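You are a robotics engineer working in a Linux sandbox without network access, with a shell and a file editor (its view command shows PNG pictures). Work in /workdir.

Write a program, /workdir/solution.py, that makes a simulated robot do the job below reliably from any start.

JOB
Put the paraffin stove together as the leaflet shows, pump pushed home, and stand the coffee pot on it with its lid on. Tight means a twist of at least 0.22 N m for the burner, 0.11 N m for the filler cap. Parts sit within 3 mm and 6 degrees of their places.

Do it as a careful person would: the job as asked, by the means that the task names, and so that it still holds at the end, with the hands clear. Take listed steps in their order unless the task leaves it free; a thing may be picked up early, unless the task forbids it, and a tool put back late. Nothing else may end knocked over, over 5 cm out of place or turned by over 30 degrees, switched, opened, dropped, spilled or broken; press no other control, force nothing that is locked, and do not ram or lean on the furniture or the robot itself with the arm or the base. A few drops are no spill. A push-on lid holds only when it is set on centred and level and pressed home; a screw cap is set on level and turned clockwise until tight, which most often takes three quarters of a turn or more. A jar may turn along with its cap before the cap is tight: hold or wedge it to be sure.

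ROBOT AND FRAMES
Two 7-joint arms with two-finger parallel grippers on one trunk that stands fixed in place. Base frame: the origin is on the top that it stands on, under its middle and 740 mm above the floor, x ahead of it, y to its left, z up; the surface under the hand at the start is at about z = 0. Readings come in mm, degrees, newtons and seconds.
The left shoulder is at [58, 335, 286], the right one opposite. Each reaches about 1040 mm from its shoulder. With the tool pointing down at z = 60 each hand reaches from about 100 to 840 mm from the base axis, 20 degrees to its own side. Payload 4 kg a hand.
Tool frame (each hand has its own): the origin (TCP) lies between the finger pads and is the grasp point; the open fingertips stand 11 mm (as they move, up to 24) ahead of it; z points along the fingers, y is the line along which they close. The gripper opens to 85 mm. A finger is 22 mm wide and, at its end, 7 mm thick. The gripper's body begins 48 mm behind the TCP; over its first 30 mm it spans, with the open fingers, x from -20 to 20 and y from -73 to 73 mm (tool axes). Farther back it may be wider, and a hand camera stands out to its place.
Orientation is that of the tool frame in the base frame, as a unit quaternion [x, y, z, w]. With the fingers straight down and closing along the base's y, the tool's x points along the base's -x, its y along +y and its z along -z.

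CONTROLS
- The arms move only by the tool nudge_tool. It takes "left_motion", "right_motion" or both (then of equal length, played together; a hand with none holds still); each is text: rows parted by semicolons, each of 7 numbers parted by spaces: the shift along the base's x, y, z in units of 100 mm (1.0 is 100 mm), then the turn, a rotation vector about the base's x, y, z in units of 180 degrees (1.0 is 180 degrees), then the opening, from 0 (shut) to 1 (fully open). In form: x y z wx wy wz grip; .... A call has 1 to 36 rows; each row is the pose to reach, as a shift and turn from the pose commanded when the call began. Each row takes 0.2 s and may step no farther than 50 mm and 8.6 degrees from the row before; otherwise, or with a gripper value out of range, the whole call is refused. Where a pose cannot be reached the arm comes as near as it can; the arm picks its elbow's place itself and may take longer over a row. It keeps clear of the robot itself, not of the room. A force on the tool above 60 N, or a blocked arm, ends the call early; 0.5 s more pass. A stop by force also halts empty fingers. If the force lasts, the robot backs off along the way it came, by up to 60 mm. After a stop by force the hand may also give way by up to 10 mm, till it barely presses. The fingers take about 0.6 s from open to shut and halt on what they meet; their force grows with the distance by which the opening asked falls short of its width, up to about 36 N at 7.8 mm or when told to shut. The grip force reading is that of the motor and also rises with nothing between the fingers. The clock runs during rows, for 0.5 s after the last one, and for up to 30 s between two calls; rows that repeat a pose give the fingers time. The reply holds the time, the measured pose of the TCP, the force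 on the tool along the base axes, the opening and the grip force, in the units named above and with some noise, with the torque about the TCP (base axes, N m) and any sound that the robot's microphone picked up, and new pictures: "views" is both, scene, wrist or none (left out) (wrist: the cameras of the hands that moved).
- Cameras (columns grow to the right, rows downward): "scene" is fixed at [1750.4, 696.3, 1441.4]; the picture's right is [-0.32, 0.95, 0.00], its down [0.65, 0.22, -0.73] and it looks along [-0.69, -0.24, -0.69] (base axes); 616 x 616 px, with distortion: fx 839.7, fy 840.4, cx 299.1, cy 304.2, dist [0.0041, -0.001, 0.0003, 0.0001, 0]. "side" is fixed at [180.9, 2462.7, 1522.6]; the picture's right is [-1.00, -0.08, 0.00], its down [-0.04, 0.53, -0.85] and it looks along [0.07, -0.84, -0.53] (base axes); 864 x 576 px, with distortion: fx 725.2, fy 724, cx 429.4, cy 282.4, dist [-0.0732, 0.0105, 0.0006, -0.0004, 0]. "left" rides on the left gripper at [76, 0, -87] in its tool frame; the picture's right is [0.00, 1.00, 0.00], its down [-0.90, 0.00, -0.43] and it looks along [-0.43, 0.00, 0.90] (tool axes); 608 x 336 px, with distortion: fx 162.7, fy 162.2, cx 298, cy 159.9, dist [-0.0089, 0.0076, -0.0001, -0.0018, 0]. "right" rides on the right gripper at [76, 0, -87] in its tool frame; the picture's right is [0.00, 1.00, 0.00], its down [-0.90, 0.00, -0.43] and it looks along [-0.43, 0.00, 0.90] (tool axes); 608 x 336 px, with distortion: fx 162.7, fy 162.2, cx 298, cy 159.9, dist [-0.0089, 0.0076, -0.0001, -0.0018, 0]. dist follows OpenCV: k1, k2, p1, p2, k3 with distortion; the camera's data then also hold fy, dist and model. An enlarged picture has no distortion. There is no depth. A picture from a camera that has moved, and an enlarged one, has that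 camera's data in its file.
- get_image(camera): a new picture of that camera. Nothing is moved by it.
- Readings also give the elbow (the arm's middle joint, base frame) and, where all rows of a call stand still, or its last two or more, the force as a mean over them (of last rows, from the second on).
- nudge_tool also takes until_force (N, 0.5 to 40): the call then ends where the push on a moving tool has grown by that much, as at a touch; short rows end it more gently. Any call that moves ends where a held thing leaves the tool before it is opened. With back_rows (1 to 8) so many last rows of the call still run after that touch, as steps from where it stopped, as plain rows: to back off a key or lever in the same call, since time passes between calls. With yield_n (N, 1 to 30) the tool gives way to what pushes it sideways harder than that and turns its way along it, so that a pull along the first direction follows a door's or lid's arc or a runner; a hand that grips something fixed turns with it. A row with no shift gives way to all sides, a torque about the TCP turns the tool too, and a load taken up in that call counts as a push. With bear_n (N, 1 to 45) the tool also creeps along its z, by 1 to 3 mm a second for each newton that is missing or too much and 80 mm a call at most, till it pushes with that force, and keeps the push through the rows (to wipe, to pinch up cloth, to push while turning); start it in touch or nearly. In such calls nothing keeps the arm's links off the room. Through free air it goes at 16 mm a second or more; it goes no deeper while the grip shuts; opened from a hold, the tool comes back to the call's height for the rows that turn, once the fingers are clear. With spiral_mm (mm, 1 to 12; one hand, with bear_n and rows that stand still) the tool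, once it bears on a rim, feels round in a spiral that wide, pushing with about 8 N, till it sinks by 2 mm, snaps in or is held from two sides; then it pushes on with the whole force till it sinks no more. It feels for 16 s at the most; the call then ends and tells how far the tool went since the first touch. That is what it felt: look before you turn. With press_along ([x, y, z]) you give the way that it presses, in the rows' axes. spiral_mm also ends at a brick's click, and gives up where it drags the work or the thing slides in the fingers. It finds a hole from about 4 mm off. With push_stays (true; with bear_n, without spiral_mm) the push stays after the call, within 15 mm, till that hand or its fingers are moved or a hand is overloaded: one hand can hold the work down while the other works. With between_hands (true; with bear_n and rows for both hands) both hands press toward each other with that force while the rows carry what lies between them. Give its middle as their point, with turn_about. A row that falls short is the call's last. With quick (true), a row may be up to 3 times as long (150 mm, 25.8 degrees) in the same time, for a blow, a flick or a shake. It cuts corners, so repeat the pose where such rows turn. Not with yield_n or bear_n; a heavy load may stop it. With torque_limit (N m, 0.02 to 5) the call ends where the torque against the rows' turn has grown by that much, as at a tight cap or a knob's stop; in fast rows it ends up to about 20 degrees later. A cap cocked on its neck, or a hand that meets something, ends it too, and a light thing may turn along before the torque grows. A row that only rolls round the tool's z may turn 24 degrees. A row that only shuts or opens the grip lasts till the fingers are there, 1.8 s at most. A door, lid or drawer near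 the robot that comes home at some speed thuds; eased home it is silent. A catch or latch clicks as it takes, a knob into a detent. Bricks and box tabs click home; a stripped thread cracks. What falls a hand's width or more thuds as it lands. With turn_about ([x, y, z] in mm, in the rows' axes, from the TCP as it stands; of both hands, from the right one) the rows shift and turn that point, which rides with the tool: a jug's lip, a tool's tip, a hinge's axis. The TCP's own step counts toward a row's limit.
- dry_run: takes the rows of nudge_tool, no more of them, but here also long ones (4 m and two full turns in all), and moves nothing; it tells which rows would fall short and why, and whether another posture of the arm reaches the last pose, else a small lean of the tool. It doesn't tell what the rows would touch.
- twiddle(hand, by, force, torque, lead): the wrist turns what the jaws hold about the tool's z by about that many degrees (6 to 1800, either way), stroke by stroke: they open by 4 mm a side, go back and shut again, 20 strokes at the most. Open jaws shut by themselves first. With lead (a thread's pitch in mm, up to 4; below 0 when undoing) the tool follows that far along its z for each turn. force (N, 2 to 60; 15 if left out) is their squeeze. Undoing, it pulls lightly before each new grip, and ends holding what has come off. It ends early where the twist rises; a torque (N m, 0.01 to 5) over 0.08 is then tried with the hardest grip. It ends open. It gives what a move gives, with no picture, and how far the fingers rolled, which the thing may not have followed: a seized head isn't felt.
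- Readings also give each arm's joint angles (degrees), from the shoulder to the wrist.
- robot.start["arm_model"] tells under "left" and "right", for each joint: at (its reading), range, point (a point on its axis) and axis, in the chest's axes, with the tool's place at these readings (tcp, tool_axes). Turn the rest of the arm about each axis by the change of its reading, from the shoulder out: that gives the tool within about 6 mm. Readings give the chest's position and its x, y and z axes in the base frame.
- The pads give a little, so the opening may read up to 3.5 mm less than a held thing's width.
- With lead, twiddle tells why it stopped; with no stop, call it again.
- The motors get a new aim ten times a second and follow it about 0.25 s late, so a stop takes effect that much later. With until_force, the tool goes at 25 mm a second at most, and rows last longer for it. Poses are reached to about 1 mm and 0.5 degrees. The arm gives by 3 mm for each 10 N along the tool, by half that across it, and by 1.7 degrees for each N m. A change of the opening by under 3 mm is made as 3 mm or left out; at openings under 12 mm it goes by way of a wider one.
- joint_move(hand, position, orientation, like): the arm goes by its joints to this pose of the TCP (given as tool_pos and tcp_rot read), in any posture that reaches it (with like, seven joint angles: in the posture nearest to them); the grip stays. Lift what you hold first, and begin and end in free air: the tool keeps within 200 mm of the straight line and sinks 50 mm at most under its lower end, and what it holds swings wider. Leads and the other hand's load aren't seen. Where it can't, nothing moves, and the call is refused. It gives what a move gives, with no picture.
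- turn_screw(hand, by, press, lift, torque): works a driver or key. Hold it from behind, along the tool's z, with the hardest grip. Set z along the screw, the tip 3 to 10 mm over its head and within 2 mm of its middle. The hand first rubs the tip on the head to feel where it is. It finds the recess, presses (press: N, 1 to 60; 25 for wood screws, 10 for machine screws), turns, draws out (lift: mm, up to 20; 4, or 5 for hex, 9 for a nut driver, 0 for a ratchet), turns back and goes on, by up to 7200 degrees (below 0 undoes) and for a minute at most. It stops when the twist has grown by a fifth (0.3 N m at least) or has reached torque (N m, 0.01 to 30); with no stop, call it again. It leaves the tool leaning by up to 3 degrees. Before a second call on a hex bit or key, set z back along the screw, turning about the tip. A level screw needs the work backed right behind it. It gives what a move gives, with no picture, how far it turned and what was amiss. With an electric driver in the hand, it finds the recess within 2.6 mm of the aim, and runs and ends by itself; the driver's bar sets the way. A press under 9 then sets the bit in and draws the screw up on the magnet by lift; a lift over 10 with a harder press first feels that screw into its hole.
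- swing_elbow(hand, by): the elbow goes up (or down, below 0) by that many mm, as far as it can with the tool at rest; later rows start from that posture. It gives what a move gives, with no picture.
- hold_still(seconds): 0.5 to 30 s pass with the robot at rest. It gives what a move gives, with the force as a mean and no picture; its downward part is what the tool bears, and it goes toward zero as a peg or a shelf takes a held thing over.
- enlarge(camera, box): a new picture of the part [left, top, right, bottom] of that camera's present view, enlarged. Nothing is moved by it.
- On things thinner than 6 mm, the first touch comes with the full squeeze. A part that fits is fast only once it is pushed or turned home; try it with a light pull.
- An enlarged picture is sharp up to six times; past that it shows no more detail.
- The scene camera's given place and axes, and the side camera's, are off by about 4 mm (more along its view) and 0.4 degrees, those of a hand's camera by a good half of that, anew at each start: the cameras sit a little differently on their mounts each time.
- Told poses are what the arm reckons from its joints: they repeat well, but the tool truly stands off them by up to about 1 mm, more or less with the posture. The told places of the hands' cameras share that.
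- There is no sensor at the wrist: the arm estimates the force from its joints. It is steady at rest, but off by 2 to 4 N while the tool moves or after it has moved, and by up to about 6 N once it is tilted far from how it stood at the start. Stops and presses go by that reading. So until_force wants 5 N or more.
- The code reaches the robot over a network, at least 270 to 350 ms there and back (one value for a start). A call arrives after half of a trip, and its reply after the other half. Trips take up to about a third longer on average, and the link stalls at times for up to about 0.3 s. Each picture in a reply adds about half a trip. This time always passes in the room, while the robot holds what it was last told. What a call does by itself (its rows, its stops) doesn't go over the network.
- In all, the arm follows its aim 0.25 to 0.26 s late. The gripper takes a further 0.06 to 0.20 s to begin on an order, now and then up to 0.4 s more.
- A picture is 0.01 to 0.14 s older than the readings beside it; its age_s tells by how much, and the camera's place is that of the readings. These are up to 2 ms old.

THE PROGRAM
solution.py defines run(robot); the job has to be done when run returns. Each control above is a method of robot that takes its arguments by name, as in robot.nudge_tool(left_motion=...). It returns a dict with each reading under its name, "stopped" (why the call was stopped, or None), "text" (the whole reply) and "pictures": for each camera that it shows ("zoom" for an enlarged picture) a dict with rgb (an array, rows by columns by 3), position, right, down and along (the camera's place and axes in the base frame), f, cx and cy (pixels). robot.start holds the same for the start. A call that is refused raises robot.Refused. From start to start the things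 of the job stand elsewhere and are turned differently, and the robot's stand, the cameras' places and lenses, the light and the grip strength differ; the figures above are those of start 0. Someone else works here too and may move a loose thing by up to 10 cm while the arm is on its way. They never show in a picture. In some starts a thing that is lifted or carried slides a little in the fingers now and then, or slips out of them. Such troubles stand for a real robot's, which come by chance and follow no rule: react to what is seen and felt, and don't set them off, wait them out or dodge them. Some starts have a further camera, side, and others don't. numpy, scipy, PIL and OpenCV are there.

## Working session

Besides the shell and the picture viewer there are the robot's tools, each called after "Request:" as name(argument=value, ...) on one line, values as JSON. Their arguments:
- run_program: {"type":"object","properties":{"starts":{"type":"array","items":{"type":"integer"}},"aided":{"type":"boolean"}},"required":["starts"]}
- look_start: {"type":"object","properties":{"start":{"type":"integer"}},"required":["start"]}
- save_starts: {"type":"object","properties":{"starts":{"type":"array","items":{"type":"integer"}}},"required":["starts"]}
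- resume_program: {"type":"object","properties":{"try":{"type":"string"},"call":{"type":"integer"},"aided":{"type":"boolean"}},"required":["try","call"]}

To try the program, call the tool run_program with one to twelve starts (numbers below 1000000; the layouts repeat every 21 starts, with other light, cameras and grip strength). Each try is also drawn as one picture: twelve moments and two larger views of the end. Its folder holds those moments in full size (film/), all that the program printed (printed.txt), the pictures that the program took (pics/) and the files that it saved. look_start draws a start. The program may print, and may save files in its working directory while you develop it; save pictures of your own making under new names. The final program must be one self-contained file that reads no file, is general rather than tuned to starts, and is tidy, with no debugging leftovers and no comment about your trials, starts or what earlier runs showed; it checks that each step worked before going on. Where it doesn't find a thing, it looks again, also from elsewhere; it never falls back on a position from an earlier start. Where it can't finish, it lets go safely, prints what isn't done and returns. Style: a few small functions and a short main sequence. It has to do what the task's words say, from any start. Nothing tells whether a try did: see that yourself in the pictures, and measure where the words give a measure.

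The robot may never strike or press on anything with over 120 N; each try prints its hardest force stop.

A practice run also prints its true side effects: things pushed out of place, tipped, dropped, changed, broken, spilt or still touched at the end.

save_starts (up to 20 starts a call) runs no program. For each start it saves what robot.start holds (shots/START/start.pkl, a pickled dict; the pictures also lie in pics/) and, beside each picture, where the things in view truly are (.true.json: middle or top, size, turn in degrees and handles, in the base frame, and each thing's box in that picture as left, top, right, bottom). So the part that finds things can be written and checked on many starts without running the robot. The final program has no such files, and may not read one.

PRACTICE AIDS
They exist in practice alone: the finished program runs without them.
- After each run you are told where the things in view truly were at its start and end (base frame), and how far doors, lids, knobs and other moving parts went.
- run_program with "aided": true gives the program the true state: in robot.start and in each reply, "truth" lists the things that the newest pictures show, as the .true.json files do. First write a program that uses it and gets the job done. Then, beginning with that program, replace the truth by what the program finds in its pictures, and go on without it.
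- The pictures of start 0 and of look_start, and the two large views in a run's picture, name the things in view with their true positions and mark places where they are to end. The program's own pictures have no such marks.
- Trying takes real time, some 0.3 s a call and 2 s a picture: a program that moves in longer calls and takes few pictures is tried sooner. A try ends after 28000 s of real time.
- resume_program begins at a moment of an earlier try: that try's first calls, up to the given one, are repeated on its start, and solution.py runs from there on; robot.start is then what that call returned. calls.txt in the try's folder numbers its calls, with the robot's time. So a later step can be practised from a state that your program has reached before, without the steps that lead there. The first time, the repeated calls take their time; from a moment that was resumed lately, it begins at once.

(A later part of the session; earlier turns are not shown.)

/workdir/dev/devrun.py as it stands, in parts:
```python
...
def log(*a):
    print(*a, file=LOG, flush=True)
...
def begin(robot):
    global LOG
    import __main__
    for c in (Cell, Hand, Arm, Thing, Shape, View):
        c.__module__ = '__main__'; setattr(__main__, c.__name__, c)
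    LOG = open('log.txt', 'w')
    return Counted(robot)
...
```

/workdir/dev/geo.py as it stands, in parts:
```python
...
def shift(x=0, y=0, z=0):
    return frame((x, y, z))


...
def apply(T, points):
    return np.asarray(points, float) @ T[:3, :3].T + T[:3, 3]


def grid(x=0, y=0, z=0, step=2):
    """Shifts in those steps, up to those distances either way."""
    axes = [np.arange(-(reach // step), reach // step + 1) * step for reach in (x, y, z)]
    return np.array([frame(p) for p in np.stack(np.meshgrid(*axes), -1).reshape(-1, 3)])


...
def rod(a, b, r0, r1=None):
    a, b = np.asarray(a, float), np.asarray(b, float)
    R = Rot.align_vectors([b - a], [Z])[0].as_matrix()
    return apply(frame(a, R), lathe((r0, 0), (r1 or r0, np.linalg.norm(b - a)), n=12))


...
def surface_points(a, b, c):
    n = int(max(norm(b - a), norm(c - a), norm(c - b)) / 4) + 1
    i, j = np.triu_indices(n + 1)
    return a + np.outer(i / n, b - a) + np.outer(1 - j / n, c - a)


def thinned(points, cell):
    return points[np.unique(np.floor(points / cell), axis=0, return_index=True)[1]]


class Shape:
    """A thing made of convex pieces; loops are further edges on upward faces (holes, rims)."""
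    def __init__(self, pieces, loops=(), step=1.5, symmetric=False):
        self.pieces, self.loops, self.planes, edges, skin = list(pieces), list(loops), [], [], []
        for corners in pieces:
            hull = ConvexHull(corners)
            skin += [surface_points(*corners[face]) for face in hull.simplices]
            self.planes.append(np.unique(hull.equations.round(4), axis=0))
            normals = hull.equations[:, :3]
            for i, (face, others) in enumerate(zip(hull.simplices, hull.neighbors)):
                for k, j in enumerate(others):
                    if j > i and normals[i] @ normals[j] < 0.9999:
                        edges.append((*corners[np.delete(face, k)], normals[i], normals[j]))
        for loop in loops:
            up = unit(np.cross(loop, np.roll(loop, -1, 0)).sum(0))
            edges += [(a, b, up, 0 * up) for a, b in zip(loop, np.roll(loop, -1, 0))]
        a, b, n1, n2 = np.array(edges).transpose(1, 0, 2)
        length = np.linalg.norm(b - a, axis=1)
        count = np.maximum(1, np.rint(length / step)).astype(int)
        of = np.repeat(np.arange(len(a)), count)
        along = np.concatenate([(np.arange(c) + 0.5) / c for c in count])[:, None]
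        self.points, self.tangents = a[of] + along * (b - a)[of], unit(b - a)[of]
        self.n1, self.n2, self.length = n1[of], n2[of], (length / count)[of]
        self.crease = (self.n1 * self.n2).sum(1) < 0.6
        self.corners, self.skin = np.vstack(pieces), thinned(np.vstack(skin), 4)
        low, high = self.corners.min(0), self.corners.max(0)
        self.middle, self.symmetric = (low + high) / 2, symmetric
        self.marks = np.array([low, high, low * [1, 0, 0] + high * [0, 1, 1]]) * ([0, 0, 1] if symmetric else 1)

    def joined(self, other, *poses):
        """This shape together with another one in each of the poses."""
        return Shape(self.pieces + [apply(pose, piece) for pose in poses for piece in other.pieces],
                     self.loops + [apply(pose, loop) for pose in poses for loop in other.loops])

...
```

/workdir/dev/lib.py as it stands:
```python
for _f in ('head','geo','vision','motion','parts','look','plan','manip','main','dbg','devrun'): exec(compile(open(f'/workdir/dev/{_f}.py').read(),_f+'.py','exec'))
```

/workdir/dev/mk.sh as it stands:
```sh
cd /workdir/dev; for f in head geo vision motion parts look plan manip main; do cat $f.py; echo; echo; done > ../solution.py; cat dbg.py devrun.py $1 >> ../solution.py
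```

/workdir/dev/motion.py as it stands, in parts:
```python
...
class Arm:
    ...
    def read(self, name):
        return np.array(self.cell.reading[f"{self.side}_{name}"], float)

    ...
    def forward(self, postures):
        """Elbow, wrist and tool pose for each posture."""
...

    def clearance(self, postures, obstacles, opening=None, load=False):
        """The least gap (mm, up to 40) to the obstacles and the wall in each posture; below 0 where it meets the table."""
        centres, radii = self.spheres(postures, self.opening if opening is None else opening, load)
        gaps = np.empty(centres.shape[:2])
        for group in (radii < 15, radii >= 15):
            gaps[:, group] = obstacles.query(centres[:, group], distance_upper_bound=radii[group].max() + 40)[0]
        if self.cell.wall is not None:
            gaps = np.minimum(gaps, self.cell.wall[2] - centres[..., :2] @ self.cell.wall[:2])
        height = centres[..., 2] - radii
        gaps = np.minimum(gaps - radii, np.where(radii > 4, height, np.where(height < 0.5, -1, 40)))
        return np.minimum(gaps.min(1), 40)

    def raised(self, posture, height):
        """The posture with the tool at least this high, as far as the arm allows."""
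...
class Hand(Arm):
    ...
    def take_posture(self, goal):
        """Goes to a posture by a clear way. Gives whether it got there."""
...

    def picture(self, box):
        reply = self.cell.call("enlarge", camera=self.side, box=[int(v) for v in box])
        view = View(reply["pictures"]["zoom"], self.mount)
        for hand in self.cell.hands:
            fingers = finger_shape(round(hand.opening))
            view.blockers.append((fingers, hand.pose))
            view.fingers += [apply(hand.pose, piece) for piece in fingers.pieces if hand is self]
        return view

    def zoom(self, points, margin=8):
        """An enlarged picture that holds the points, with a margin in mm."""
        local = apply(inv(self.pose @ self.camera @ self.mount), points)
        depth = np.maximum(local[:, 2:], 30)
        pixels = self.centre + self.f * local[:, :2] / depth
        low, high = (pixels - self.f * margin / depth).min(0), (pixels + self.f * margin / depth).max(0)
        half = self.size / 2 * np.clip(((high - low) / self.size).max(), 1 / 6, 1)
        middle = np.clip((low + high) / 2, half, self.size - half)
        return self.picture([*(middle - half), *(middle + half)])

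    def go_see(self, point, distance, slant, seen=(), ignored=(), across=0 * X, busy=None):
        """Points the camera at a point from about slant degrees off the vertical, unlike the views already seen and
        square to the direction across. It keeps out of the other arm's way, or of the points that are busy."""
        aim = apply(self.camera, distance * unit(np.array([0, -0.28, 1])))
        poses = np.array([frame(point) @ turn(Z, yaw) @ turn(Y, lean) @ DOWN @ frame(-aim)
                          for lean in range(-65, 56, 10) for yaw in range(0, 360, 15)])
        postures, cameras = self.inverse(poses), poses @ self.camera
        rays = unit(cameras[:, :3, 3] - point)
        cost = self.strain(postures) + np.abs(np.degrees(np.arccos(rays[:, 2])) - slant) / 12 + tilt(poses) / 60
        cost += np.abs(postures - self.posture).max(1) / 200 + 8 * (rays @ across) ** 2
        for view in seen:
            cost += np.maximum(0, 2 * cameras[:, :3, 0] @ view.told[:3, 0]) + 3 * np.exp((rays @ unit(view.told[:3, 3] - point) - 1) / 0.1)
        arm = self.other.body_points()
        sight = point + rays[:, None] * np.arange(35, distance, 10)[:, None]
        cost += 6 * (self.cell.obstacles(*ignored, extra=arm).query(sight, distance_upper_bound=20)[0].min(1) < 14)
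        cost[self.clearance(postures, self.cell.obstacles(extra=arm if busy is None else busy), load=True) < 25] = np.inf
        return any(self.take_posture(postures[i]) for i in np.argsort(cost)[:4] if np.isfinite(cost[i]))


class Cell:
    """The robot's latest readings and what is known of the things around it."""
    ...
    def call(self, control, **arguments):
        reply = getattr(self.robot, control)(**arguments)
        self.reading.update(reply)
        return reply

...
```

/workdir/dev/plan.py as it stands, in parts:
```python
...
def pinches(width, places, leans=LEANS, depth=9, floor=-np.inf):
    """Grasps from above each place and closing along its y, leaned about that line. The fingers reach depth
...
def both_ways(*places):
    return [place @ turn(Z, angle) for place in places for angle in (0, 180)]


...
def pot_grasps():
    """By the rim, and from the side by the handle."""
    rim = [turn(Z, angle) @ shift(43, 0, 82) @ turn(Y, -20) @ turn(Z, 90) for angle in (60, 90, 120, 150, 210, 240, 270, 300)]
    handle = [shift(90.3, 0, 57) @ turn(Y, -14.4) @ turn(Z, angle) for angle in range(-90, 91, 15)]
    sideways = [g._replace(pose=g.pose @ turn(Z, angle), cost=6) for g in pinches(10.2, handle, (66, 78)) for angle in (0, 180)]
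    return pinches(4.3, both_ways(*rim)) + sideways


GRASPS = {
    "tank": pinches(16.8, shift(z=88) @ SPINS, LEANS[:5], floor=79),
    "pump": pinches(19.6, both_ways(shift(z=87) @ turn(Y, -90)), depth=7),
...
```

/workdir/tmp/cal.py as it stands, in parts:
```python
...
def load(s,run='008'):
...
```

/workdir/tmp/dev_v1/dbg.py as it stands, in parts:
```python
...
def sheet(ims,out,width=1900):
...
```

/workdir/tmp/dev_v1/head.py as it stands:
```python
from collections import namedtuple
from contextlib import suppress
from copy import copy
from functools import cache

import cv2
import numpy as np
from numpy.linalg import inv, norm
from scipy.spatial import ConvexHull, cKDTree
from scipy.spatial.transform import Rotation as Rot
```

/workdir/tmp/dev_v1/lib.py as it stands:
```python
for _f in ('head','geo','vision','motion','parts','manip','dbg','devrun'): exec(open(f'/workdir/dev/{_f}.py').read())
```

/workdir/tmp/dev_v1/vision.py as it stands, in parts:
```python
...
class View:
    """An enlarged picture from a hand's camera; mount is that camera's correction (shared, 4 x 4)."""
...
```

```bash
cd /workdir; for s in 17 4; do grep "RESULT\|after\|FAILED\|left the tool" runs/022_start$s/log.txt | cut -c1-150; echo; done
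```

```text
   RESULT deep 3.1 3.1 ([345.0, -520.0, 186.0], 124.0, 0)
   after [345.0, -521.0, 46.0] 124.0 0
   RESULT shallow 3.7 3.7 ([344.0, -521.0, 186.0], 124.0, 0)
   after [344.0, -521.0, 46.0] 124.0 0
   RESULT deep 3.1 3.1 ([343.0, -522.0, 187.0], 124.0, 0)
   after [343.0, -522.0, 46.0] 124.0 0
   RESULT shallow 3.7 3.7 ([342.0, -523.0, 186.0], 124.0, 0)
   after [342.0, -523.0, 46.0] 124.0 0
   RESULT deep 3.1 3.1 ([341.0, -524.0, 186.0], 124.0, 0)
   after [341.0, -524.0, 46.0] 124.0 0
   RESULT shallow 3.7 3.7 ([340.0, -525.0, 186.0], 124.0, 0)
   after [340.0, -525.0, 46.0] 124.0 0
   RESULT riser 18.0 18.0 ([171.0, -87.0, 192.0], -179.0, 0)
   after [171.0, -86.0, 52.0] -179.0 0
   RESULT riser 18.0 18.0 ([171.0, -86.0, 192.0], -179.0, 0)
   after [171.0, -86.0, 52.0] -179.0 0
   RESULT riser 18.0 18.0 ([171.0, -85.0, 192.0], -179.0, 0)
   after [170.0, -86.0, 52.0] -179.0 0

   RESULT deep 3.8 3.8 ([610.0, 560.0, 186.0], 88.0, 0)
   after [611.0, 562.0, 46.0] 87.0 0
   RESULT shallow 4.9 4.9 ([610.0, 564.0, 186.0], 88.0, 1)
   after [610.0, 563.0, 46.0] 89.0 0
   RESULT deep 3.8 3.8 ([609.0, 564.0, 186.0], 88.0, 0)
   after [608.0, 564.0, 46.0] 88.0 0
   RESULT shallow 4.5 4.5 ([606.0, 565.0, 185.0], 88.0, 0)
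   after [607.0, 566.0, 46.0] 88.0 0
   RESULT deep 4.5 4.5 ([605.0, 566.0, 186.0], 88.0, 0)
   after [606.0, 567.0, 46.0] 88.0 0
#74 t=126.5 nudge_tool  L p=[574.1, 587.5, 157.0] F=[0.9, 0.3, -0.6] T=[0.0, 0.06, -0.17] w=0.0 g=34.2 stopped in row 7 (left hand): the held thing le
   RESULT shallow 0.0 0.0 ([603.0, 570.0, 46.0], 81.0, 0)
   after [603.0, 570.0, 46.0] 81.0 0
   RESULT riser 17.8 17.8 ([509.0, 225.0, 192.0], 137.0, 0)
   after [509.0, 225.0, 52.0] 137.0 0
   RESULT riser 17.8 17.8 ([509.0, 225.0, 192.0], 137.0, 0)
   after [509.0, 225.0, 52.0] 137.0 0
   RESULT riser 17.8 17.8 ([509.0, 225.0, 193.0], 137.0, 0)
   after [509.0, 225.0, 52.0] 137.0 0
```

```bash
cd /workdir
python3 - <<'EOF'
import pickle
A=pickle.load(open('/workdir/tmp/allth.pkl','rb'))
A[17]['burner peg']=dict(name='burner peg',centre=[195.,95,12],yaw=-90.)
pickle.dump(A,open('/workdir/tmp/allth.pkl','wb'))
import numpy as np
for k in range(21):
    T=A[k]; p=T['burner peg']; a=np.radians(p['yaw']); R=np.array([[np.cos(a),np.sin(a)],[-np.sin(a),np.cos(a)]])
    f=lambda c:(R@(np.array(c[:2])-p['centre'][:2])).round().astype(int).tolist()
    s=pickle.load(open(f'/workdir/shots/{k}/start.pkl','rb'))
    print(k,'leaflet',f(T['stove leaflet']['centre']) if 'stove leaflet' in T else None,'base',f([0,0]),'L',np.round(s['left_tool_pos']),'R',np.round(s['right_tool_pos']))
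EOF
ls runs | tr '\n' ' '; ls runs/008_start*/pics | head -30 | tr '\n' ' '; cat dev/e2.py | head -30
```

```text
0 leaflet [407, 431] base [545, 5] L [340. 498. 380.] R [372.  53. 255.]
1 leaflet [386, 420] base [345, -245] L [430. 456. 329.] R [374.  35. 255.]
2 leaflet [423, 424] base [-305, 205] L [394. 472. 316.] R [372.  55. 255.]
3 leaflet [368, 397] base [-205, 205] L [415. 628. 278.] R [372.  55. 255.]
4 leaflet [317, 426] base [-305, 205] L [446. 441. 359.] R [376. -17. 316.]
5 leaflet [392, 429] base [545, -45] L [435. 451. 363.] R [376.  19. 370.]
6 leaflet [330, 445] base [545, -45] L [484. 469. 328.] R [376. -20. 336.]
7 leaflet [356, 439] base [245, -245] L [390. 244. 372.] R [ 448. -105.  306.]
8 leaflet [338, 444] base [445, -245] L [423. 463. 336.] R [374.  41. 255.]
9 leaflet [379, 399] base [-305, 105] L [353. 130. 381.] R [ 461. -288.  313.]
10 leaflet [324, 421] base [245, -245] L [475. 383. 278.] R [375. -22. 360.]
11 leaflet [390, 438] base [145, -245] L [339. 162. 383.] R [ 428. -166.  311.]
12 leaflet None base [-305, 105] L [369.  73. 375.] R [ 490. -236.  297.]
13 leaflet [404, 409] base [-405, 105] L [432. 158. 315.] R [ 483. -250.  315.]
14 leaflet [464, 396] base [295, -195] L [394. 373. 315.] R [376.  12. 358.]
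15 leaflet [326, 428] base [445, -245] L [390. 491. 357.] R [374.  40. 275.]
16 leaflet [382, 420] base [345, -245] L [404. 467. 355.] R [376.  21. 360.]
17 leaflet [415, 423] base [95, -195] L [460.  10. 386.] R [ 427. -591.  319.]
18 leaflet [391, 426] base [-305, 205] L [451. 556. 286.] R [376.  12. 358.]
19 leaflet None base [145, -245] L [369.  73. 324.] R [ 392. -241.  385.]
20 leaflet [391, 431] base [-305, 205] L [420. 522. 278.] R [376.  19. 350.]
003_start1 004_start1 005_start1 006_start1 007_start0 007_start12 008_start0 008_start1 008_start12 008_start17 008_start2 008_start3 008_start4 008_start9 009_start3 010_start7 011_start7 012_start7 013_start7 014_start7 015_start7 016_start7 017_start7 018_start7 019_start7 020_start13 020_start17 020_start4 021_start7 022_start17 022_start4 runs/008_start0/pics: 000_left.json 000_left.png 000_right.json 000_right.png 000_scene.json 000_scene.png 000_side.json 000_side.png 003_zoom.json 003_zoom.png 006_zoom.json 006_zoom.png 009_zoom.json 009_zoom.png 011_zoom.json 011_zoom.png 013_zoom.json 013_zoom.png 016_zoom.json 016_zoom.png 026_zoom.json 026_zoom.png 030_zoom.json 030_zoom.png 033_zoom.json 033_zoom.png 037_zoom.json 037_zoom.png 040_zoom.json def choose(cell, thing, goal, entry, only=None):
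    plans = []
    for hand in cell.hands:
        obstacles = cell.obstacles(thing)
        for g in GRASPS[thing.kind]:
            if only and not only(g): continue
            a = best_tool(hand, thing, thing.pose, g, obstacles)[0]
            b = best_tool(hand, thing, goal, g, obstacles, entry)[0] if np.isfinite(a) else 0
            plans.append((a + b, hand, g))
    plans.sort(key=lambda p: p[0]); log('plans', thing.kind, [(round(c, 1), h.side, round(g.cost, 1)) for c, h, g in plans[:4]])
    return plans[0][1:]
def run(robot):
    robot = begin(robot); cell = restore(robot, '010_start7/ck_cal_*')
    tank, pump = cell.the('tank'), cell.the('pump')
    seat = TUBE @ shift(z=27)
    hand, g = choose(cell, pump, tank.pose @ seat, 67)
    pick(hand, pump, g, (3, 3, 0.5, 0, 0, 3))
    hand.settle(shift(z=60) @ hand.pose, 2)
    tool, way = bring(hand, tank, seat, 67, 40)
    save(cell, 'pump')
    for d in (60, 50, 40, 30, 20, 10, 3, -2):
        hand.move(frame(d * way) @ tool, 2, until_force=30)
        log('d', d, (hand.pose - tool)[:3, 3] @ way)
    refit(cell, tank, [hand.zoom(tank.corners)], (20, 20, 0.5, 0, 0, 10), 20)
```

```bash
cd /workdir; python3 - <<'EOF'
g=open('dev/geo.py').read()
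g=g.replace('''self.pieces, self.loops, self.planes, edges, skin = list(pieces), list(loops), [], [], []
        for corners in pieces:
            hull = ConvexHull(corners)
            skin += [surface_points(*corners[face]) for face in hull.simplices]
''','''self.pieces, self.loops, self.planes, edges = list(pieces), list(loops), [], []
        for corners in pieces:
            hull = ConvexHull(corners)
''')
g=g.replace('''        self.corners, self.skin = np.vstack(pieces), thinned(np.vstack(skin), 4)
''','''        self.corners = np.vstack(pieces)
''')
g=g.replace('''    def joined(self''','''    @cached_property
    def skin(self):
        """Points all over the surface."""
        return thinned(np.vstack([surface_points(*piece[face]) for piece in self.pieces for face in ConvexHull(piece).simplices]), 4)

    def joined(self''')
open('dev/geo.py','w').write(g)
h=open('dev/head.py').read().replace('import cache','import cache, cached_property'); open('dev/head.py','w').write(h)
m=open('dev/motion.py').read()
m=m.replace('''    def clearance(self, postures''','''    def outline(self):
        """The arm's links, as far as they block a view."""
        (elbow,), (wrist,), (pose,) = self.forward(self.posture[None])
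        joints = [self.shoulder * [1, 1, 0], self.shoulder, elbow, wrist, apply(pose, -130 * Z)]
        return Shape([rod(a, b, 48) for a, b in zip(joints, joints[1:])], step=500)

    def clearance(self, postures''')
m=m.replace("            view.blockers.append((fingers, hand.pose))\n","            view.blockers += [(fingers, hand.pose), (hand.outline(), np.eye(4))]\n")
old=m[m.index("    def zoom(self"):m.index("    def go_see(")]
new='''    def pixels_of(self, points):
        """Where the points lie in the camera's picture, and the pixels to a mm there."""
        local = apply(inv(self.pose @ self.camera @ self.mount), points)
        scale = self.f / np.maximum(local[:, 2:], 30)
        return self.centre + scale * local[:, :2], scale

    def zoom(self, points, margin=8):
        """An enlarged picture that holds the points, with a margin in mm."""
        pixels, scale = self.pixels_of(points)
        low, high = (pixels - margin * scale).min(0), (pixels + margin * scale).max(0)
        return self.picture((low + high) / 2, ((high - low) / self.size).max())

    def mosaic(self, points):
        """Pictures with about one pixel to a mm that hold as many of the points as are in view."""
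        pixels, scale = self.pixels_of(points)
        pixels, part = pixels[((pixels > 0) & (pixels < self.size * [1, 0.75])).all(1)], np.clip(np.median(scale), 1 / 6, 1)
        tiles, counts = np.unique((pixels - pixels.min(0)) // (part * self.size), axis=0, return_counts=True)
        return [self.picture(pixels.min(0) + (tile + 0.5) * part * self.size, part) for tile in tiles[counts > counts.max() / 5]]

'''
m=m.replace(old,new)
m=m.replace('''    def picture(self, box):
        reply = self.cell.call("enlarge", camera=self.side, box=[int(v) for v in box])
''','''    def picture(self, middle=0, part=1):
        """That part of the camera's picture (by its width) round a pixel."""
        half = self.size / 2 * np.clip(part, 1 / 6, 1)
        middle = np.clip(middle, half, self.size - half)
        reply = self.cell.call("enlarge", camera=self.side, box=[int(v) for v in (*(middle - half), *(middle + half))])
''')
open('dev/motion.py','w').write(m)
p=open('dev/plan.py').read()
p=p.replace("return pinches(4.3, both_ways(*rim)) + sideways","return pinches(4, both_ways(*rim), depth=20) + sideways").replace("pinches(16.8, shift(z=88)","pinches(17.8, shift(z=88)")
open('dev/plan.py','w').write(p)
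EOF
cat > dev/e9.py <<'EOF'
LOOKOUTS = np.array([(-40, 0, 0, 75, 0, 105, 0), (-15, 15, 0, 45, 0, 100, 0), (15, -5, 0, 60, 0, 105, 0)], float)
def run(robot):
    robot = begin(robot); cell = Cell(robot); out = []
    for hand in cell.hands:
        hand.take_posture(hand.raised(hand.posture, 500))
        hand.take_posture(LOOKOUTS[-1] * np.r_[hand.outward, np.ones(6)])
    area = (shift(500) @ grid(580, 860, step=20))[:, :3, 3]
    for hand in cell.hands:
        for posture in LOOKOUTS:
            if hand.take_posture(posture * np.r_[hand.outward, np.ones(6)]):
                eye = (hand.pose @ hand.camera)[:3, 3]
                views = [hand.picture()] + hand.mosaic(area[norm((area - eye)[:, :2], axis=1) < 0.9 * eye[2]])
                for v in views: del v.lab
                out.append((hand.side, views)); log(hand.side, len(views))
    pickle.dump(out, open('survey.pkl', 'wb'))
EOF
sh dev/mk.sh e9.py; df -h /workdir | tail -1
```

```text
/dev/vda        252G  2.3G   79G   3% /
```

Request:
run_program(starts=[0,3,4,5,9,10,13,15,17], aided=true)

```text
start 0: the program ran to its end; ended at 60 s after 51 calls; force stops 0; side effects: none; picture: runs/023_start0/film.png
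truly, at the start (base frame, mm): stove tank middle [403.0, 166.0, 52.0], turned -133.0 degrees; pump plunger middle [76.0, 101.0, 20.0], turned -41.0 degrees; spirit cup middle [248.0, 300.0, 7.0], turned 10.0 degrees; small burner cap middle [189.0, 192.0, 10.0], turned 76.0 degrees; large burner cap middle [145.0, 245.0, 14.0], turned 88.0 degrees; stove leg middle [532.0, 258.0, 99.0], turned 131.0 degrees; stove leg middle [570.0, 290.0, 99.0], turned 131.0 degrees; stove leg middle [608.0, 323.0, 99.0], turned 131.0 degrees; pot ring middle [644.0, 503.0, 5.0], turned 38.0 degrees; copper coffee pot middle [80.0, -123.0, 46.0], turned 43.0 degrees; coffee pot lid middle [257.0, -14.0, 21.0], turned -116.0 degrees; filler cap middle [282.0, 452.0, 9.0], turned -176.0 degrees; burner middle [537.0, 418.0, 20.0], turned 13.0 degrees; stove leaflet middle [399.0, -204.0, 133.0], turned -139.0 degrees; pump rest middle [77.0, 101.0, 11.0], turned -132.0 degrees; burner peg middle [382.0, 389.0, 12.0], turned -135.0 degrees
truly, at the end (base frame, mm): stove tank middle [403.0, 166.0, 52.0], turned -133.0 degrees; pump plunger middle [76.0, 101.0, 20.0], turned -41.0 degrees; spirit cup middle [248.0, 300.0, 7.0], turned 10.0 degrees; small burner cap middle [189.0, 192.0, 10.0], turned 76.0 degrees; large burner cap middle [145.0, 245.0, 14.0], turned 88.0 degrees; stove leg middle [532.0, 258.0, 99.0], turned 131.0 degrees; stove leg middle [570.0, 290.0, 99.0], turned 131.0 degrees; stove leg middle [608.0, 323.0, 99.0], turned 131.0 degrees; pot ring middle [644.0, 503.0, 5.0], turned 38.0 degrees; copper coffee pot middle [80.0, -123.0, 46.0], turned 43.0 degrees; coffee pot lid middle [257.0, -14.0, 21.0], turned -116.0 degrees; filler cap middle [282.0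, 452.0, 9.0], turned -176.0 degrees; burner middle [537.0, 418.0, 20.0], turned 13.0 degrees

start 3: the program ran to its end; ended at 60 s after 51 calls; force stops 0; side effects: none; picture: runs/023_start3/film.png
truly, at the start (base frame, mm): stove tank middle [405.0, 116.0, 52.0], turned 56.0 degrees; pump plunger middle [570.0, 292.0, 20.0], turned 136.0 degrees; spirit cup middle [604.0, 91.0, 7.0], turned 93.0 degrees; small burner cap middle [417.0, 340.0, 10.0], turned -95.0 degrees; large burner cap middle [296.0, 333.0, 14.0], turned 124.0 degrees; stove leg middle [114.0, 182.0, 99.0], turned -38.0 degrees; stove leg middle [83.0, 143.0, 99.0], turned -38.0 degrees; stove leg middle [52.0, 104.0, 99.0], turned -38.0 degrees; pot ring middle [135.0, -186.0, 5.0], turned -132.0 degrees; copper coffee pot middle [695.0, 488.0, 46.0], turned 7.0 degrees; coffee pot lid middle [448.0, 433.0, 21.0], turned 30.0 degrees; filler cap middle [6.0, 201.0, 9.0], turned -111.0 degrees; burner middle [153.0, -5.0, 20.0], turned -76.0 degrees; stove leaflet middle [270.0, 541.0, 133.0], turned 50.0 degrees; burner peg middle [290.0, 0.0, 12.0], turned 45.0 degrees; leg stand middle [88.0, 140.0, 23.0], turned 52.0 degrees
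truly, at the end (base frame, mm): stove tank middle [405.0, 116.0, 52.0], turned 56.0 degrees; pump plunger middle [570.0, 292.0, 20.0], turned 136.0 degrees; spirit cup middle [604.0, 91.0, 7.0], turned 93.0 degrees; small burner cap middle [417.0, 340.0, 10.0], turned -95.0 degrees; large burner cap middle [296.0, 333.0, 14.0], turned 124.0 degrees; stove leg middle [114.0, 182.0, 99.0], turned -38.0 degrees; stove leg middle [83.0, 143.0, 99.0], turned -38.0 degrees; stove leg middle [52.0, 104.0, 99.0], turned -38.0 degrees; pot ring middle [135.0, -186.0, 5.0], turned -132.0 degrees; copper coffee pot middle [695.0, 488.0, 46.0], turned 7.0 degrees; coffee pot lid middle [448.0, 433.0, 21.0], turned 30.0 degrees; filler cap middle [6.0, 201.0, 9.0], turned -111.0 degrees; burner middle [153.0, -5.0, 20.0], turned -76.0 degrees

start 4: the program ran to its end; ended at 65 s after 51 calls; force stops 0; side effects: none; picture: runs/023_start4/film.png
truly, at the start (base frame, mm): stove tank middle [510.0, 225.0, 52.0], turned 137.0 degrees; pump plunger middle [628.0, 360.0, 20.0], turned 132.0 degrees; spirit cup middle [202.0, 266.0, 7.0], turned -6.0 degrees; small burner cap middle [763.0, 314.0, 10.0], turned 103.0 degrees; large burner cap middle [618.0, 133.0, 14.0], turned 63.0 degrees; stove leg middle [213.0, 92.0, 99.0], turned -36.0 degrees; stove leg middle [183.0, 52.0, 99.0], turned -36.0 degrees; stove leg middle [154.0, 11.0, 99.0], turned -36.0 degrees; pot ring middle [269.0, -177.0, 5.0], turned -17.0 degrees; copper coffee pot middle [612.0, 560.0, 46.0], turned 88.0 degrees; coffee pot lid middle [375.0, 378.0, 21.0], turned -19.0 degrees; filler cap middle [67.0, 82.0, 9.0], turned 92.0 degrees; burner middle [236.0, -148.0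, 30.0], turned 86.0 degrees; burner peg middle [361.0, 71.0, 12.0], turned 45.0 degrees; stove leaflet middle [284.0, 596.0, 133.0], turned 46.0 degrees; leg stand middle [188.0, 49.0, 23.0], turned 54.0 degrees
truly, at the end (base frame, mm): stove tank middle [510.0, 225.0, 52.0], turned 137.0 degrees; pump plunger middle [628.0, 360.0, 20.0], turned 132.0 degrees; spirit cup middle [202.0, 266.0, 7.0], turned -6.0 degrees; small burner cap middle [763.0, 314.0, 10.0], turned 103.0 degrees; large burner cap middle [618.0, 133.0, 14.0], turned 63.0 degrees; stove leg middle [213.0, 92.0, 99.0], turned -36.0 degrees; stove leg middle [183.0, 52.0, 99.0], turned -36.0 degrees; stove leg middle [154.0, 11.0, 99.0], turned -36.0 degrees; pot ring middle [269.0, -177.0, 5.0], turned -17.0 degrees; copper coffee pot middle [612.0, 560.0, 46.0], turned 88.0 degrees; coffee pot lid middle [375.0, 378.0, 21.0], turned -19.0 degrees; filler cap middle [67.0, 82.0, 9.0], turned 92.0 degrees; burner middle [236.0, -148.0, 30.0], turned 86.0 degrees

start 5: the program ran to its end; ended at 63 s after 51 calls; force stops 0; side effects: none; picture: runs/023_start5/film.png
truly, at the start (base frame, mm): stove tank middle [373.0, 171.0, 52.0], turned -142.0 degrees; pump plunger middle [206.0, 34.0, 20.0], turned -63.0 degrees; spirit cup middle [426.0, 11.0, 7.0], turned 35.0 degrees; small burner cap middle [80.0, 159.0, 10.0], turned 108.0 degrees; large burner cap middle [185.0, 134.0, 14.0], turned -105.0 degrees; stove leg middle [566.0, 199.0, 99.0], turned 130.0 degrees; stove leg middle [604.0, 231.0, 99.0], turned 130.0 degrees; stove leg middle [643.0, 263.0, 99.0], turned 130.0 degrees; pot ring middle [681.0, 469.0, 5.0], turned -111.0 degrees; copper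 coffee pot middle [86.0, -143.0, 46.0], turned 139.0 degrees; coffee pot lid middle [238.0, -95.0, 21.0], turned 48.0 degrees; filler cap middle [546.0, 60.0, 9.0], turned 98.0 degrees; burner middle [753.0, 361.0, 20.0], turned -121.0 degrees; burner peg middle [417.0, 354.0, 12.0], turned -135.0 degrees; stove leaflet middle [443.0, -227.0, 133.0], turned -140.0 degrees; pump rest middle [208.0, 34.0, 11.0], turned -154.0 degrees
truly, at the end (base frame, mm): stove tank middle [373.0, 171.0, 52.0], turned -142.0 degrees; pump plunger middle [206.0, 34.0, 20.0], turned -63.0 degrees; spirit cup middle [426.0, 11.0, 7.0], turned 35.0 degrees; small burner cap middle [80.0, 159.0, 10.0], turned 108.0 degrees; large burner cap middle [185.0, 134.0, 14.0], turned -105.0 degrees; stove leg middle [566.0, 199.0, 99.0], turned 130.0 degrees; stove leg middle [604.0, 231.0, 99.0], turned 130.0 degrees; stove leg middle [643.0, 263.0, 99.0], turned 130.0 degrees; pot ring middle [681.0, 469.0, 5.0], turned -111.0 degrees; copper coffee pot middle [86.0, -143.0, 46.0], turned 139.0 degrees; coffee pot lid middle [238.0, -95.0, 21.0], turned 48.0 degrees; filler cap middle [546.0, 60.0, 9.0], turned 98.0 degrees; burner middle [753.0, 361.0, 20.0], turned -121.0 degrees

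start 9: the program ran to its end; ended at 64 s after 51 calls; force stops 0; side effects: none; picture: runs/023_start9/film.png
truly, at the start (base frame, mm): stove tank middle [447.0, -33.0, 52.0], turned -16.0 degrees; pump plunger middle [717.0, -103.0, 20.0], turned 90.0 degrees; spirit cup middle [817.0, -153.0, 7.0], turned -34.0 degrees; small burner cap middle [613.0, -239.0, 10.0], turned 127.0 degrees; large burner cap middle [611.0, -113.0, 14.0], turned 152.0 degrees; stove leg middle [416.0, 171.0, 99.0], turned -91.0 degrees; stove leg middle [366.0, 172.0, 99.0], turned -91.0 degrees; stove leg middle [316.0, 173.0, 99.0], turned -91.0 degrees; pot ring middle [60.0, -152.0, 5.0], turned -88.0 degrees; copper coffee pot middle [872.0, 91.0, 46.0], turned 171.0 degrees; coffee pot lid middle [658.0, 106.0, 21.0], turned 14.0 degrees; filler cap middle [225.0, 8.0, 9.0], turned -127.0 degrees; burner middle [554.0, -180.0, 20.0], turned 93.0 degrees; leg stand middle [366.0, 166.0, 23.0], turned -1.0 degrees; burner peg middle [305.0, -105.0, 12.0], turned 0.0 degrees; pump rest middle [716.0, -102.0, 11.0], turned -1.0 degrees
truly, at the end (base frame, mm): stove tank middle [447.0, -33.0, 52.0], turned -16.0 degrees; pump plunger middle [717.0, -103.0, 20.0], turned 90.0 degrees; spirit cup middle [817.0, -153.0, 7.0], turned -34.0 degrees; small burner cap middle [613.0, -239.0, 10.0], turned 127.0 degrees; large burner cap middle [611.0, -113.0, 14.0], turned 152.0 degrees; stove leg middle [416.0, 171.0, 99.0], turned -91.0 degrees; stove leg middle [366.0, 172.0, 99.0], turned -91.0 degrees; stove leg middle [316.0, 173.0, 99.0], turned -91.0 degrees; pot ring middle [60.0, -152.0, 5.0], turned -88.0 degrees; copper coffee pot middle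 [872.0, 91.0, 46.0], turned 171.0 degrees; coffee pot lid middle [658.0, 106.0, 21.0], turned 14.0 degrees; filler cap middle [225.0, 8.0, 9.0], turned -127.0 degrees; burner middle [554.0, -180.0, 20.0], turned 93.0 degrees

start 10: the program ran to its end; ended at 63 s after 51 calls; force stops 0; side effects: none; picture: runs/023_start10/film.png
truly, at the start (base frame, mm): stove tank middle [410.0, 107.0, 52.0], turned -85.0 degrees; pump plunger middle [184.0, -180.0, 20.0], turned 16.0 degrees; spirit cup middle [253.0, 17.0, 7.0], turned -162.0 degrees; small burner cap middle [141.0, -5.0, 10.0], turned -123.0 degrees; large burner cap middle [200.0, -58.0, 14.0], turned -108.0 degrees; stove leg middle [479.0, 295.0, 99.0], turned -157.0 degrees; stove leg middle [459.0, 341.0, 99.0], turned -157.0 degrees; stove leg middle [439.0, 387.0, 99.0], turned -157.0 degrees; pot ring middle [231.0, 432.0, 5.0], turned -37.0 degrees; copper coffee pot middle [311.0, -362.0, 46.0], turned 90.0 degrees; coffee pot lid middle [377.0, -109.0, 21.0], turned -33.0 degrees; filler cap middle [282.0, 119.0, 9.0], turned -172.0 degrees; burner middle [232.0, 437.0, 21.0], turned 45.0 degrees; leg stand middle [454.0, 339.0, 23.0], turned -67.0 degrees; burner peg middle [245.0, 245.0, 12.0], turned -90.0 degrees; stove leaflet middle [666.0, -80.0, 133.0], turned -91.0 degrees
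truly, at the end (base frame, mm): stove tank middle [410.0, 107.0, 52.0], turned -85.0 degrees; pump plunger middle [184.0, -180.0, 20.0], turned 16.0 degrees; spirit cup middle [253.0, 17.0, 7.0], turned -162.0 degrees; small burner cap middle [141.0, -5.0, 10.0], turned -123.0 degrees; large burner cap middle [200.0, -58.0, 14.0], turned -108.0 degrees; stove leg middle [479.0, 295.0, 99.0], turned -157.0 degrees; stove leg middle [459.0, 341.0, 99.0], turned -157.0 degrees; stove leg middle [439.0, 387.0, 99.0], turned -157.0 degrees; pot ring middle [231.0, 432.0, 5.0], turned -37.0 degrees; copper coffee pot middle [311.0, -362.0, 46.0], turned 90.0 degrees; coffee pot lid middle [377.0, -109.0, 21.0], turned -33.0 degrees; filler cap middle [282.0, 119.0, 9.0], turned -172.0 degrees; burner middle [232.0, 437.0, 21.0], turned 45.0 degrees

start 13: the program ran to its end; ended at 67 s after 51 calls; force stops 0; side effects: none; picture: runs/023_start13/film.png
truly, at the start (base frame, mm): stove tank middle [553.0, -9.0, 52.0], turned -18.0 degrees; pump plunger middle [823.0, -10.0, 20.0], turned 113.0 degrees; spirit cup middle [662.0, -253.0, 7.0], turned -145.0 degrees; small burner cap middle [732.0, -72.0, 10.0], turned 142.0 degrees; large burner cap middle [465.0, 163.0, 14.0], turned -70.0 degrees; stove leg middle [382.0, 123.0, 99.0], turned -91.0 degrees; stove leg middle [332.0, 124.0, 99.0], turned -91.0 degrees; stove leg middle [282.0, 125.0, 99.0], turned -91.0 degrees; pot ring middle [215.0, -82.0, 5.0], turned -93.0 degrees; copper coffee pot middle [1002.0, -1.0, 46.0], turned 78.0 degrees; coffee pot lid middle [750.0, 105.0, 21.0], turned -6.0 degrees; filler cap middle [657.0, -179.0, 9.0], turned -165.0 degrees; burner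 middle [740.0, -167.0, 20.0], turned -4.0 degrees; leg stand middle [332.0, 118.0, 23.0], turned -1.0 degrees; burner peg middle [405.0, -105.0, 12.0], turned 0.0 degrees
truly, at the end (base frame, mm): stove tank middle [553.0, -9.0, 52.0], turned -18.0 degrees; pump plunger middle [823.0, -10.0, 20.0], turned 113.0 degrees; spirit cup middle [662.0, -253.0, 7.0], turned -145.0 degrees; small burner cap middle [732.0, -72.0, 10.0], turned 142.0 degrees; large burner cap middle [465.0, 163.0, 14.0], turned -70.0 degrees; stove leg middle [382.0, 123.0, 99.0], turned -91.0 degrees; stove leg middle [332.0, 124.0, 99.0], turned -91.0 degrees; stove leg middle [282.0, 125.0, 99.0], turned -91.0 degrees; pot ring middle [215.0, -82.0, 5.0], turned -93.0 degrees; copper coffee pot middle [1002.0, -1.0, 46.0], turned 78.0 degrees; coffee pot lid middle [750.0, 105.0, 21.0], turned -6.0 degrees; filler cap middle [657.0, -179.0, 9.0], turned -165.0 degrees; burner middle [740.0, -167.0, 20.0], turned -4.0 degrees

start 15: the program ran to its end; ended at 64 s after 51 calls; force stops 0; side effects: none; picture: runs/023_start15/film.png
truly, at the start (base frame, mm): stove tank middle [333.0, 310.0, 52.0], turned -95.0 degrees; pump plunger middle [273.0, 22.0, 20.0], turned -4.0 degrees; spirit cup middle [119.0, 198.0, 7.0], turned 103.0 degrees; small burner cap middle [260.0, 116.0, 10.0], turned -5.0 degrees; large burner cap middle [355.0, 79.0, 14.0], turned 75.0 degrees; stove leg middle [475.0, 469.0, 99.0], turned -179.0 degrees; stove leg middle [475.0, 519.0, 99.0], turned -179.0 degrees; stove leg middle [474.0, 569.0, 99.0], turned -179.0 degrees; pot ring middle [239.0, 634.0, 5.0], turned -83.0 degrees; copper coffee pot middle [425.0, -213.0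, 46.0], turned 58.0 degrees; coffee pot lid middle [466.0, -14.0, 21.0], turned 136.0 degrees; filler cap middle [375.0, 453.0, 9.0], turned -9.0 degrees; burner middle [468.0, 395.0, 20.0], turned 151.0 degrees; pump rest middle [274.0, 23.0, 11.0], turned -95.0 degrees; leg stand middle [469.0, 519.0, 23.0], turned -89.0 degrees; stove leaflet middle [673.0, 119.0, 133.0], turned -93.0 degrees
truly, at the end (base frame, mm): stove tank middle [333.0, 310.0, 52.0], turned -95.0 degrees; pump plunger middle [273.0, 22.0, 20.0], turned -4.0 degrees; spirit cup middle [119.0, 198.0, 7.0], turned 103.0 degrees; small burner cap middle [260.0, 116.0, 10.0], turned -5.0 degrees; large burner cap middle [355.0, 79.0, 14.0], turned 75.0 degrees; stove leg middle [475.0, 469.0, 99.0], turned -179.0 degrees; stove leg middle [475.0, 519.0, 99.0], turned -179.0 degrees; stove leg middle [474.0, 569.0, 99.0], turned -179.0 degrees; pot ring middle [239.0, 634.0, 5.0], turned -83.0 degrees; copper coffee pot middle [425.0, -213.0, 46.0], turned 58.0 degrees; coffee pot lid middle [466.0, -14.0, 21.0], turned 136.0 degrees; filler cap middle [375.0, 453.0, 9.0], turned -9.0 degrees; burner middle [468.0, 395.0, 20.0], turned 151.0 degrees

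start 17: the program ran to its end; ended at 60 s after 51 calls; force stops 0; side effects: none; picture: runs/023_start17/film.png
truly, at the start (base frame, mm): stove tank middle [171.0, -87.0, 52.0], turned -179.0 degrees; pump plunger middle [176.0, -265.0, 20.0], turned -6.0 degrees; spirit cup middle [443.0, -84.0, 7.0], turned -35.0 degrees; small burner cap middle [443.0, -321.0, 10.0], turned -91.0 degrees; large burner cap middle [271.0, -272.0, 14.0], turned -142.0 degrees; stove leg middle [346.0, 62.0, 99.0], turned 147.0 degrees; stove leg middle [373.0, 104.0, 99.0], turned 147.0 degrees; stove leg middle [400.0, 147.0, 99.0], turned 147.0 degrees; pot ring middle [286.0, 324.0, 5.0], turned 106.0 degrees; copper coffee pot middle [346.0, -520.0, 46.0], turned 124.0 degrees; coffee pot lid middle [392.0, -209.0, 21.0], turned 153.0 degrees; filler cap middle [204.0, 159.0, 9.0], turned 144.0 degrees; burner middle [412.0, -37.0, 20.0], turned -97.0 degrees; leg stand middle [368.0, 108.0, 23.0], turned -123.0 degrees; stove leaflet middle [618.0, -319.0, 133.0], turned -91.0 degrees
truly, at the end (base frame, mm): stove tank middle [171.0, -87.0, 52.0], turned -179.0 degrees; pump plunger middle [176.0, -265.0, 20.0], turned -6.0 degrees; spirit cup middle [443.0, -84.0, 7.0], turned -35.0 degrees; small burner cap middle [443.0, -321.0, 10.0], turned -91.0 degrees; large burner cap middle [271.0, -272.0, 14.0], turned -142.0 degrees; stove leg middle [346.0, 62.0, 99.0], turned 147.0 degrees; stove leg middle [373.0, 104.0, 99.0], turned 147.0 degrees; stove leg middle [400.0, 147.0, 99.0], turned 147.0 degrees; pot ring middle [286.0, 324.0, 5.0], turned 106.0 degrees; copper coffee pot middle [346.0, -520.0, 46.0], turned 124.0 degrees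; coffee pot lid middle [392.0, -209.0, 21.0], turned 153.0 degrees; filler cap middle [204.0, 159.0, 9.0], turned 144.0 degrees; burner middle [412.0, -37.0, 20.0], turned -97.0 degrees
```

```bash
cd /workdir
cat > dev/sv.py <<'EOF'
exec(open('/workdir/dev/lib.py').read())
A=pickle.load(open('/workdir/tmp/allth.pkl','rb'))
def load_survey(k,run='023'):
    out=pickle.load(open(f'/workdir/runs/{run}_start{k}/survey.pkl','rb'))
    for _,views in out:
        for v in views:
            if 'lab' not in View.__dict__: v.lab=cv2.GaussianBlur(cv2.cvtColor(np.float32(v.rgb)/255,cv2.COLOR_RGB2Lab),(0,0),0.7)
    return out
EOF
cat > tmp/v.py <<'EOF'
exec(open('/workdir/dev/sv.py').read())
ims=[]
for k in (0,13):
    S=load_survey(k); print([len(v) for _,v in S])
    ims+=[np.ascontiguousarray(v[0].rgb[:,:,::-1]) for _,v in S]
sheet(ims,'/workdir/tmp/m.png')
EOF
python3 tmp/v.py
```

```text
[5, 7, 7, 5, 7, 7]
[5, 7, 7, 5, 7, 7]
```

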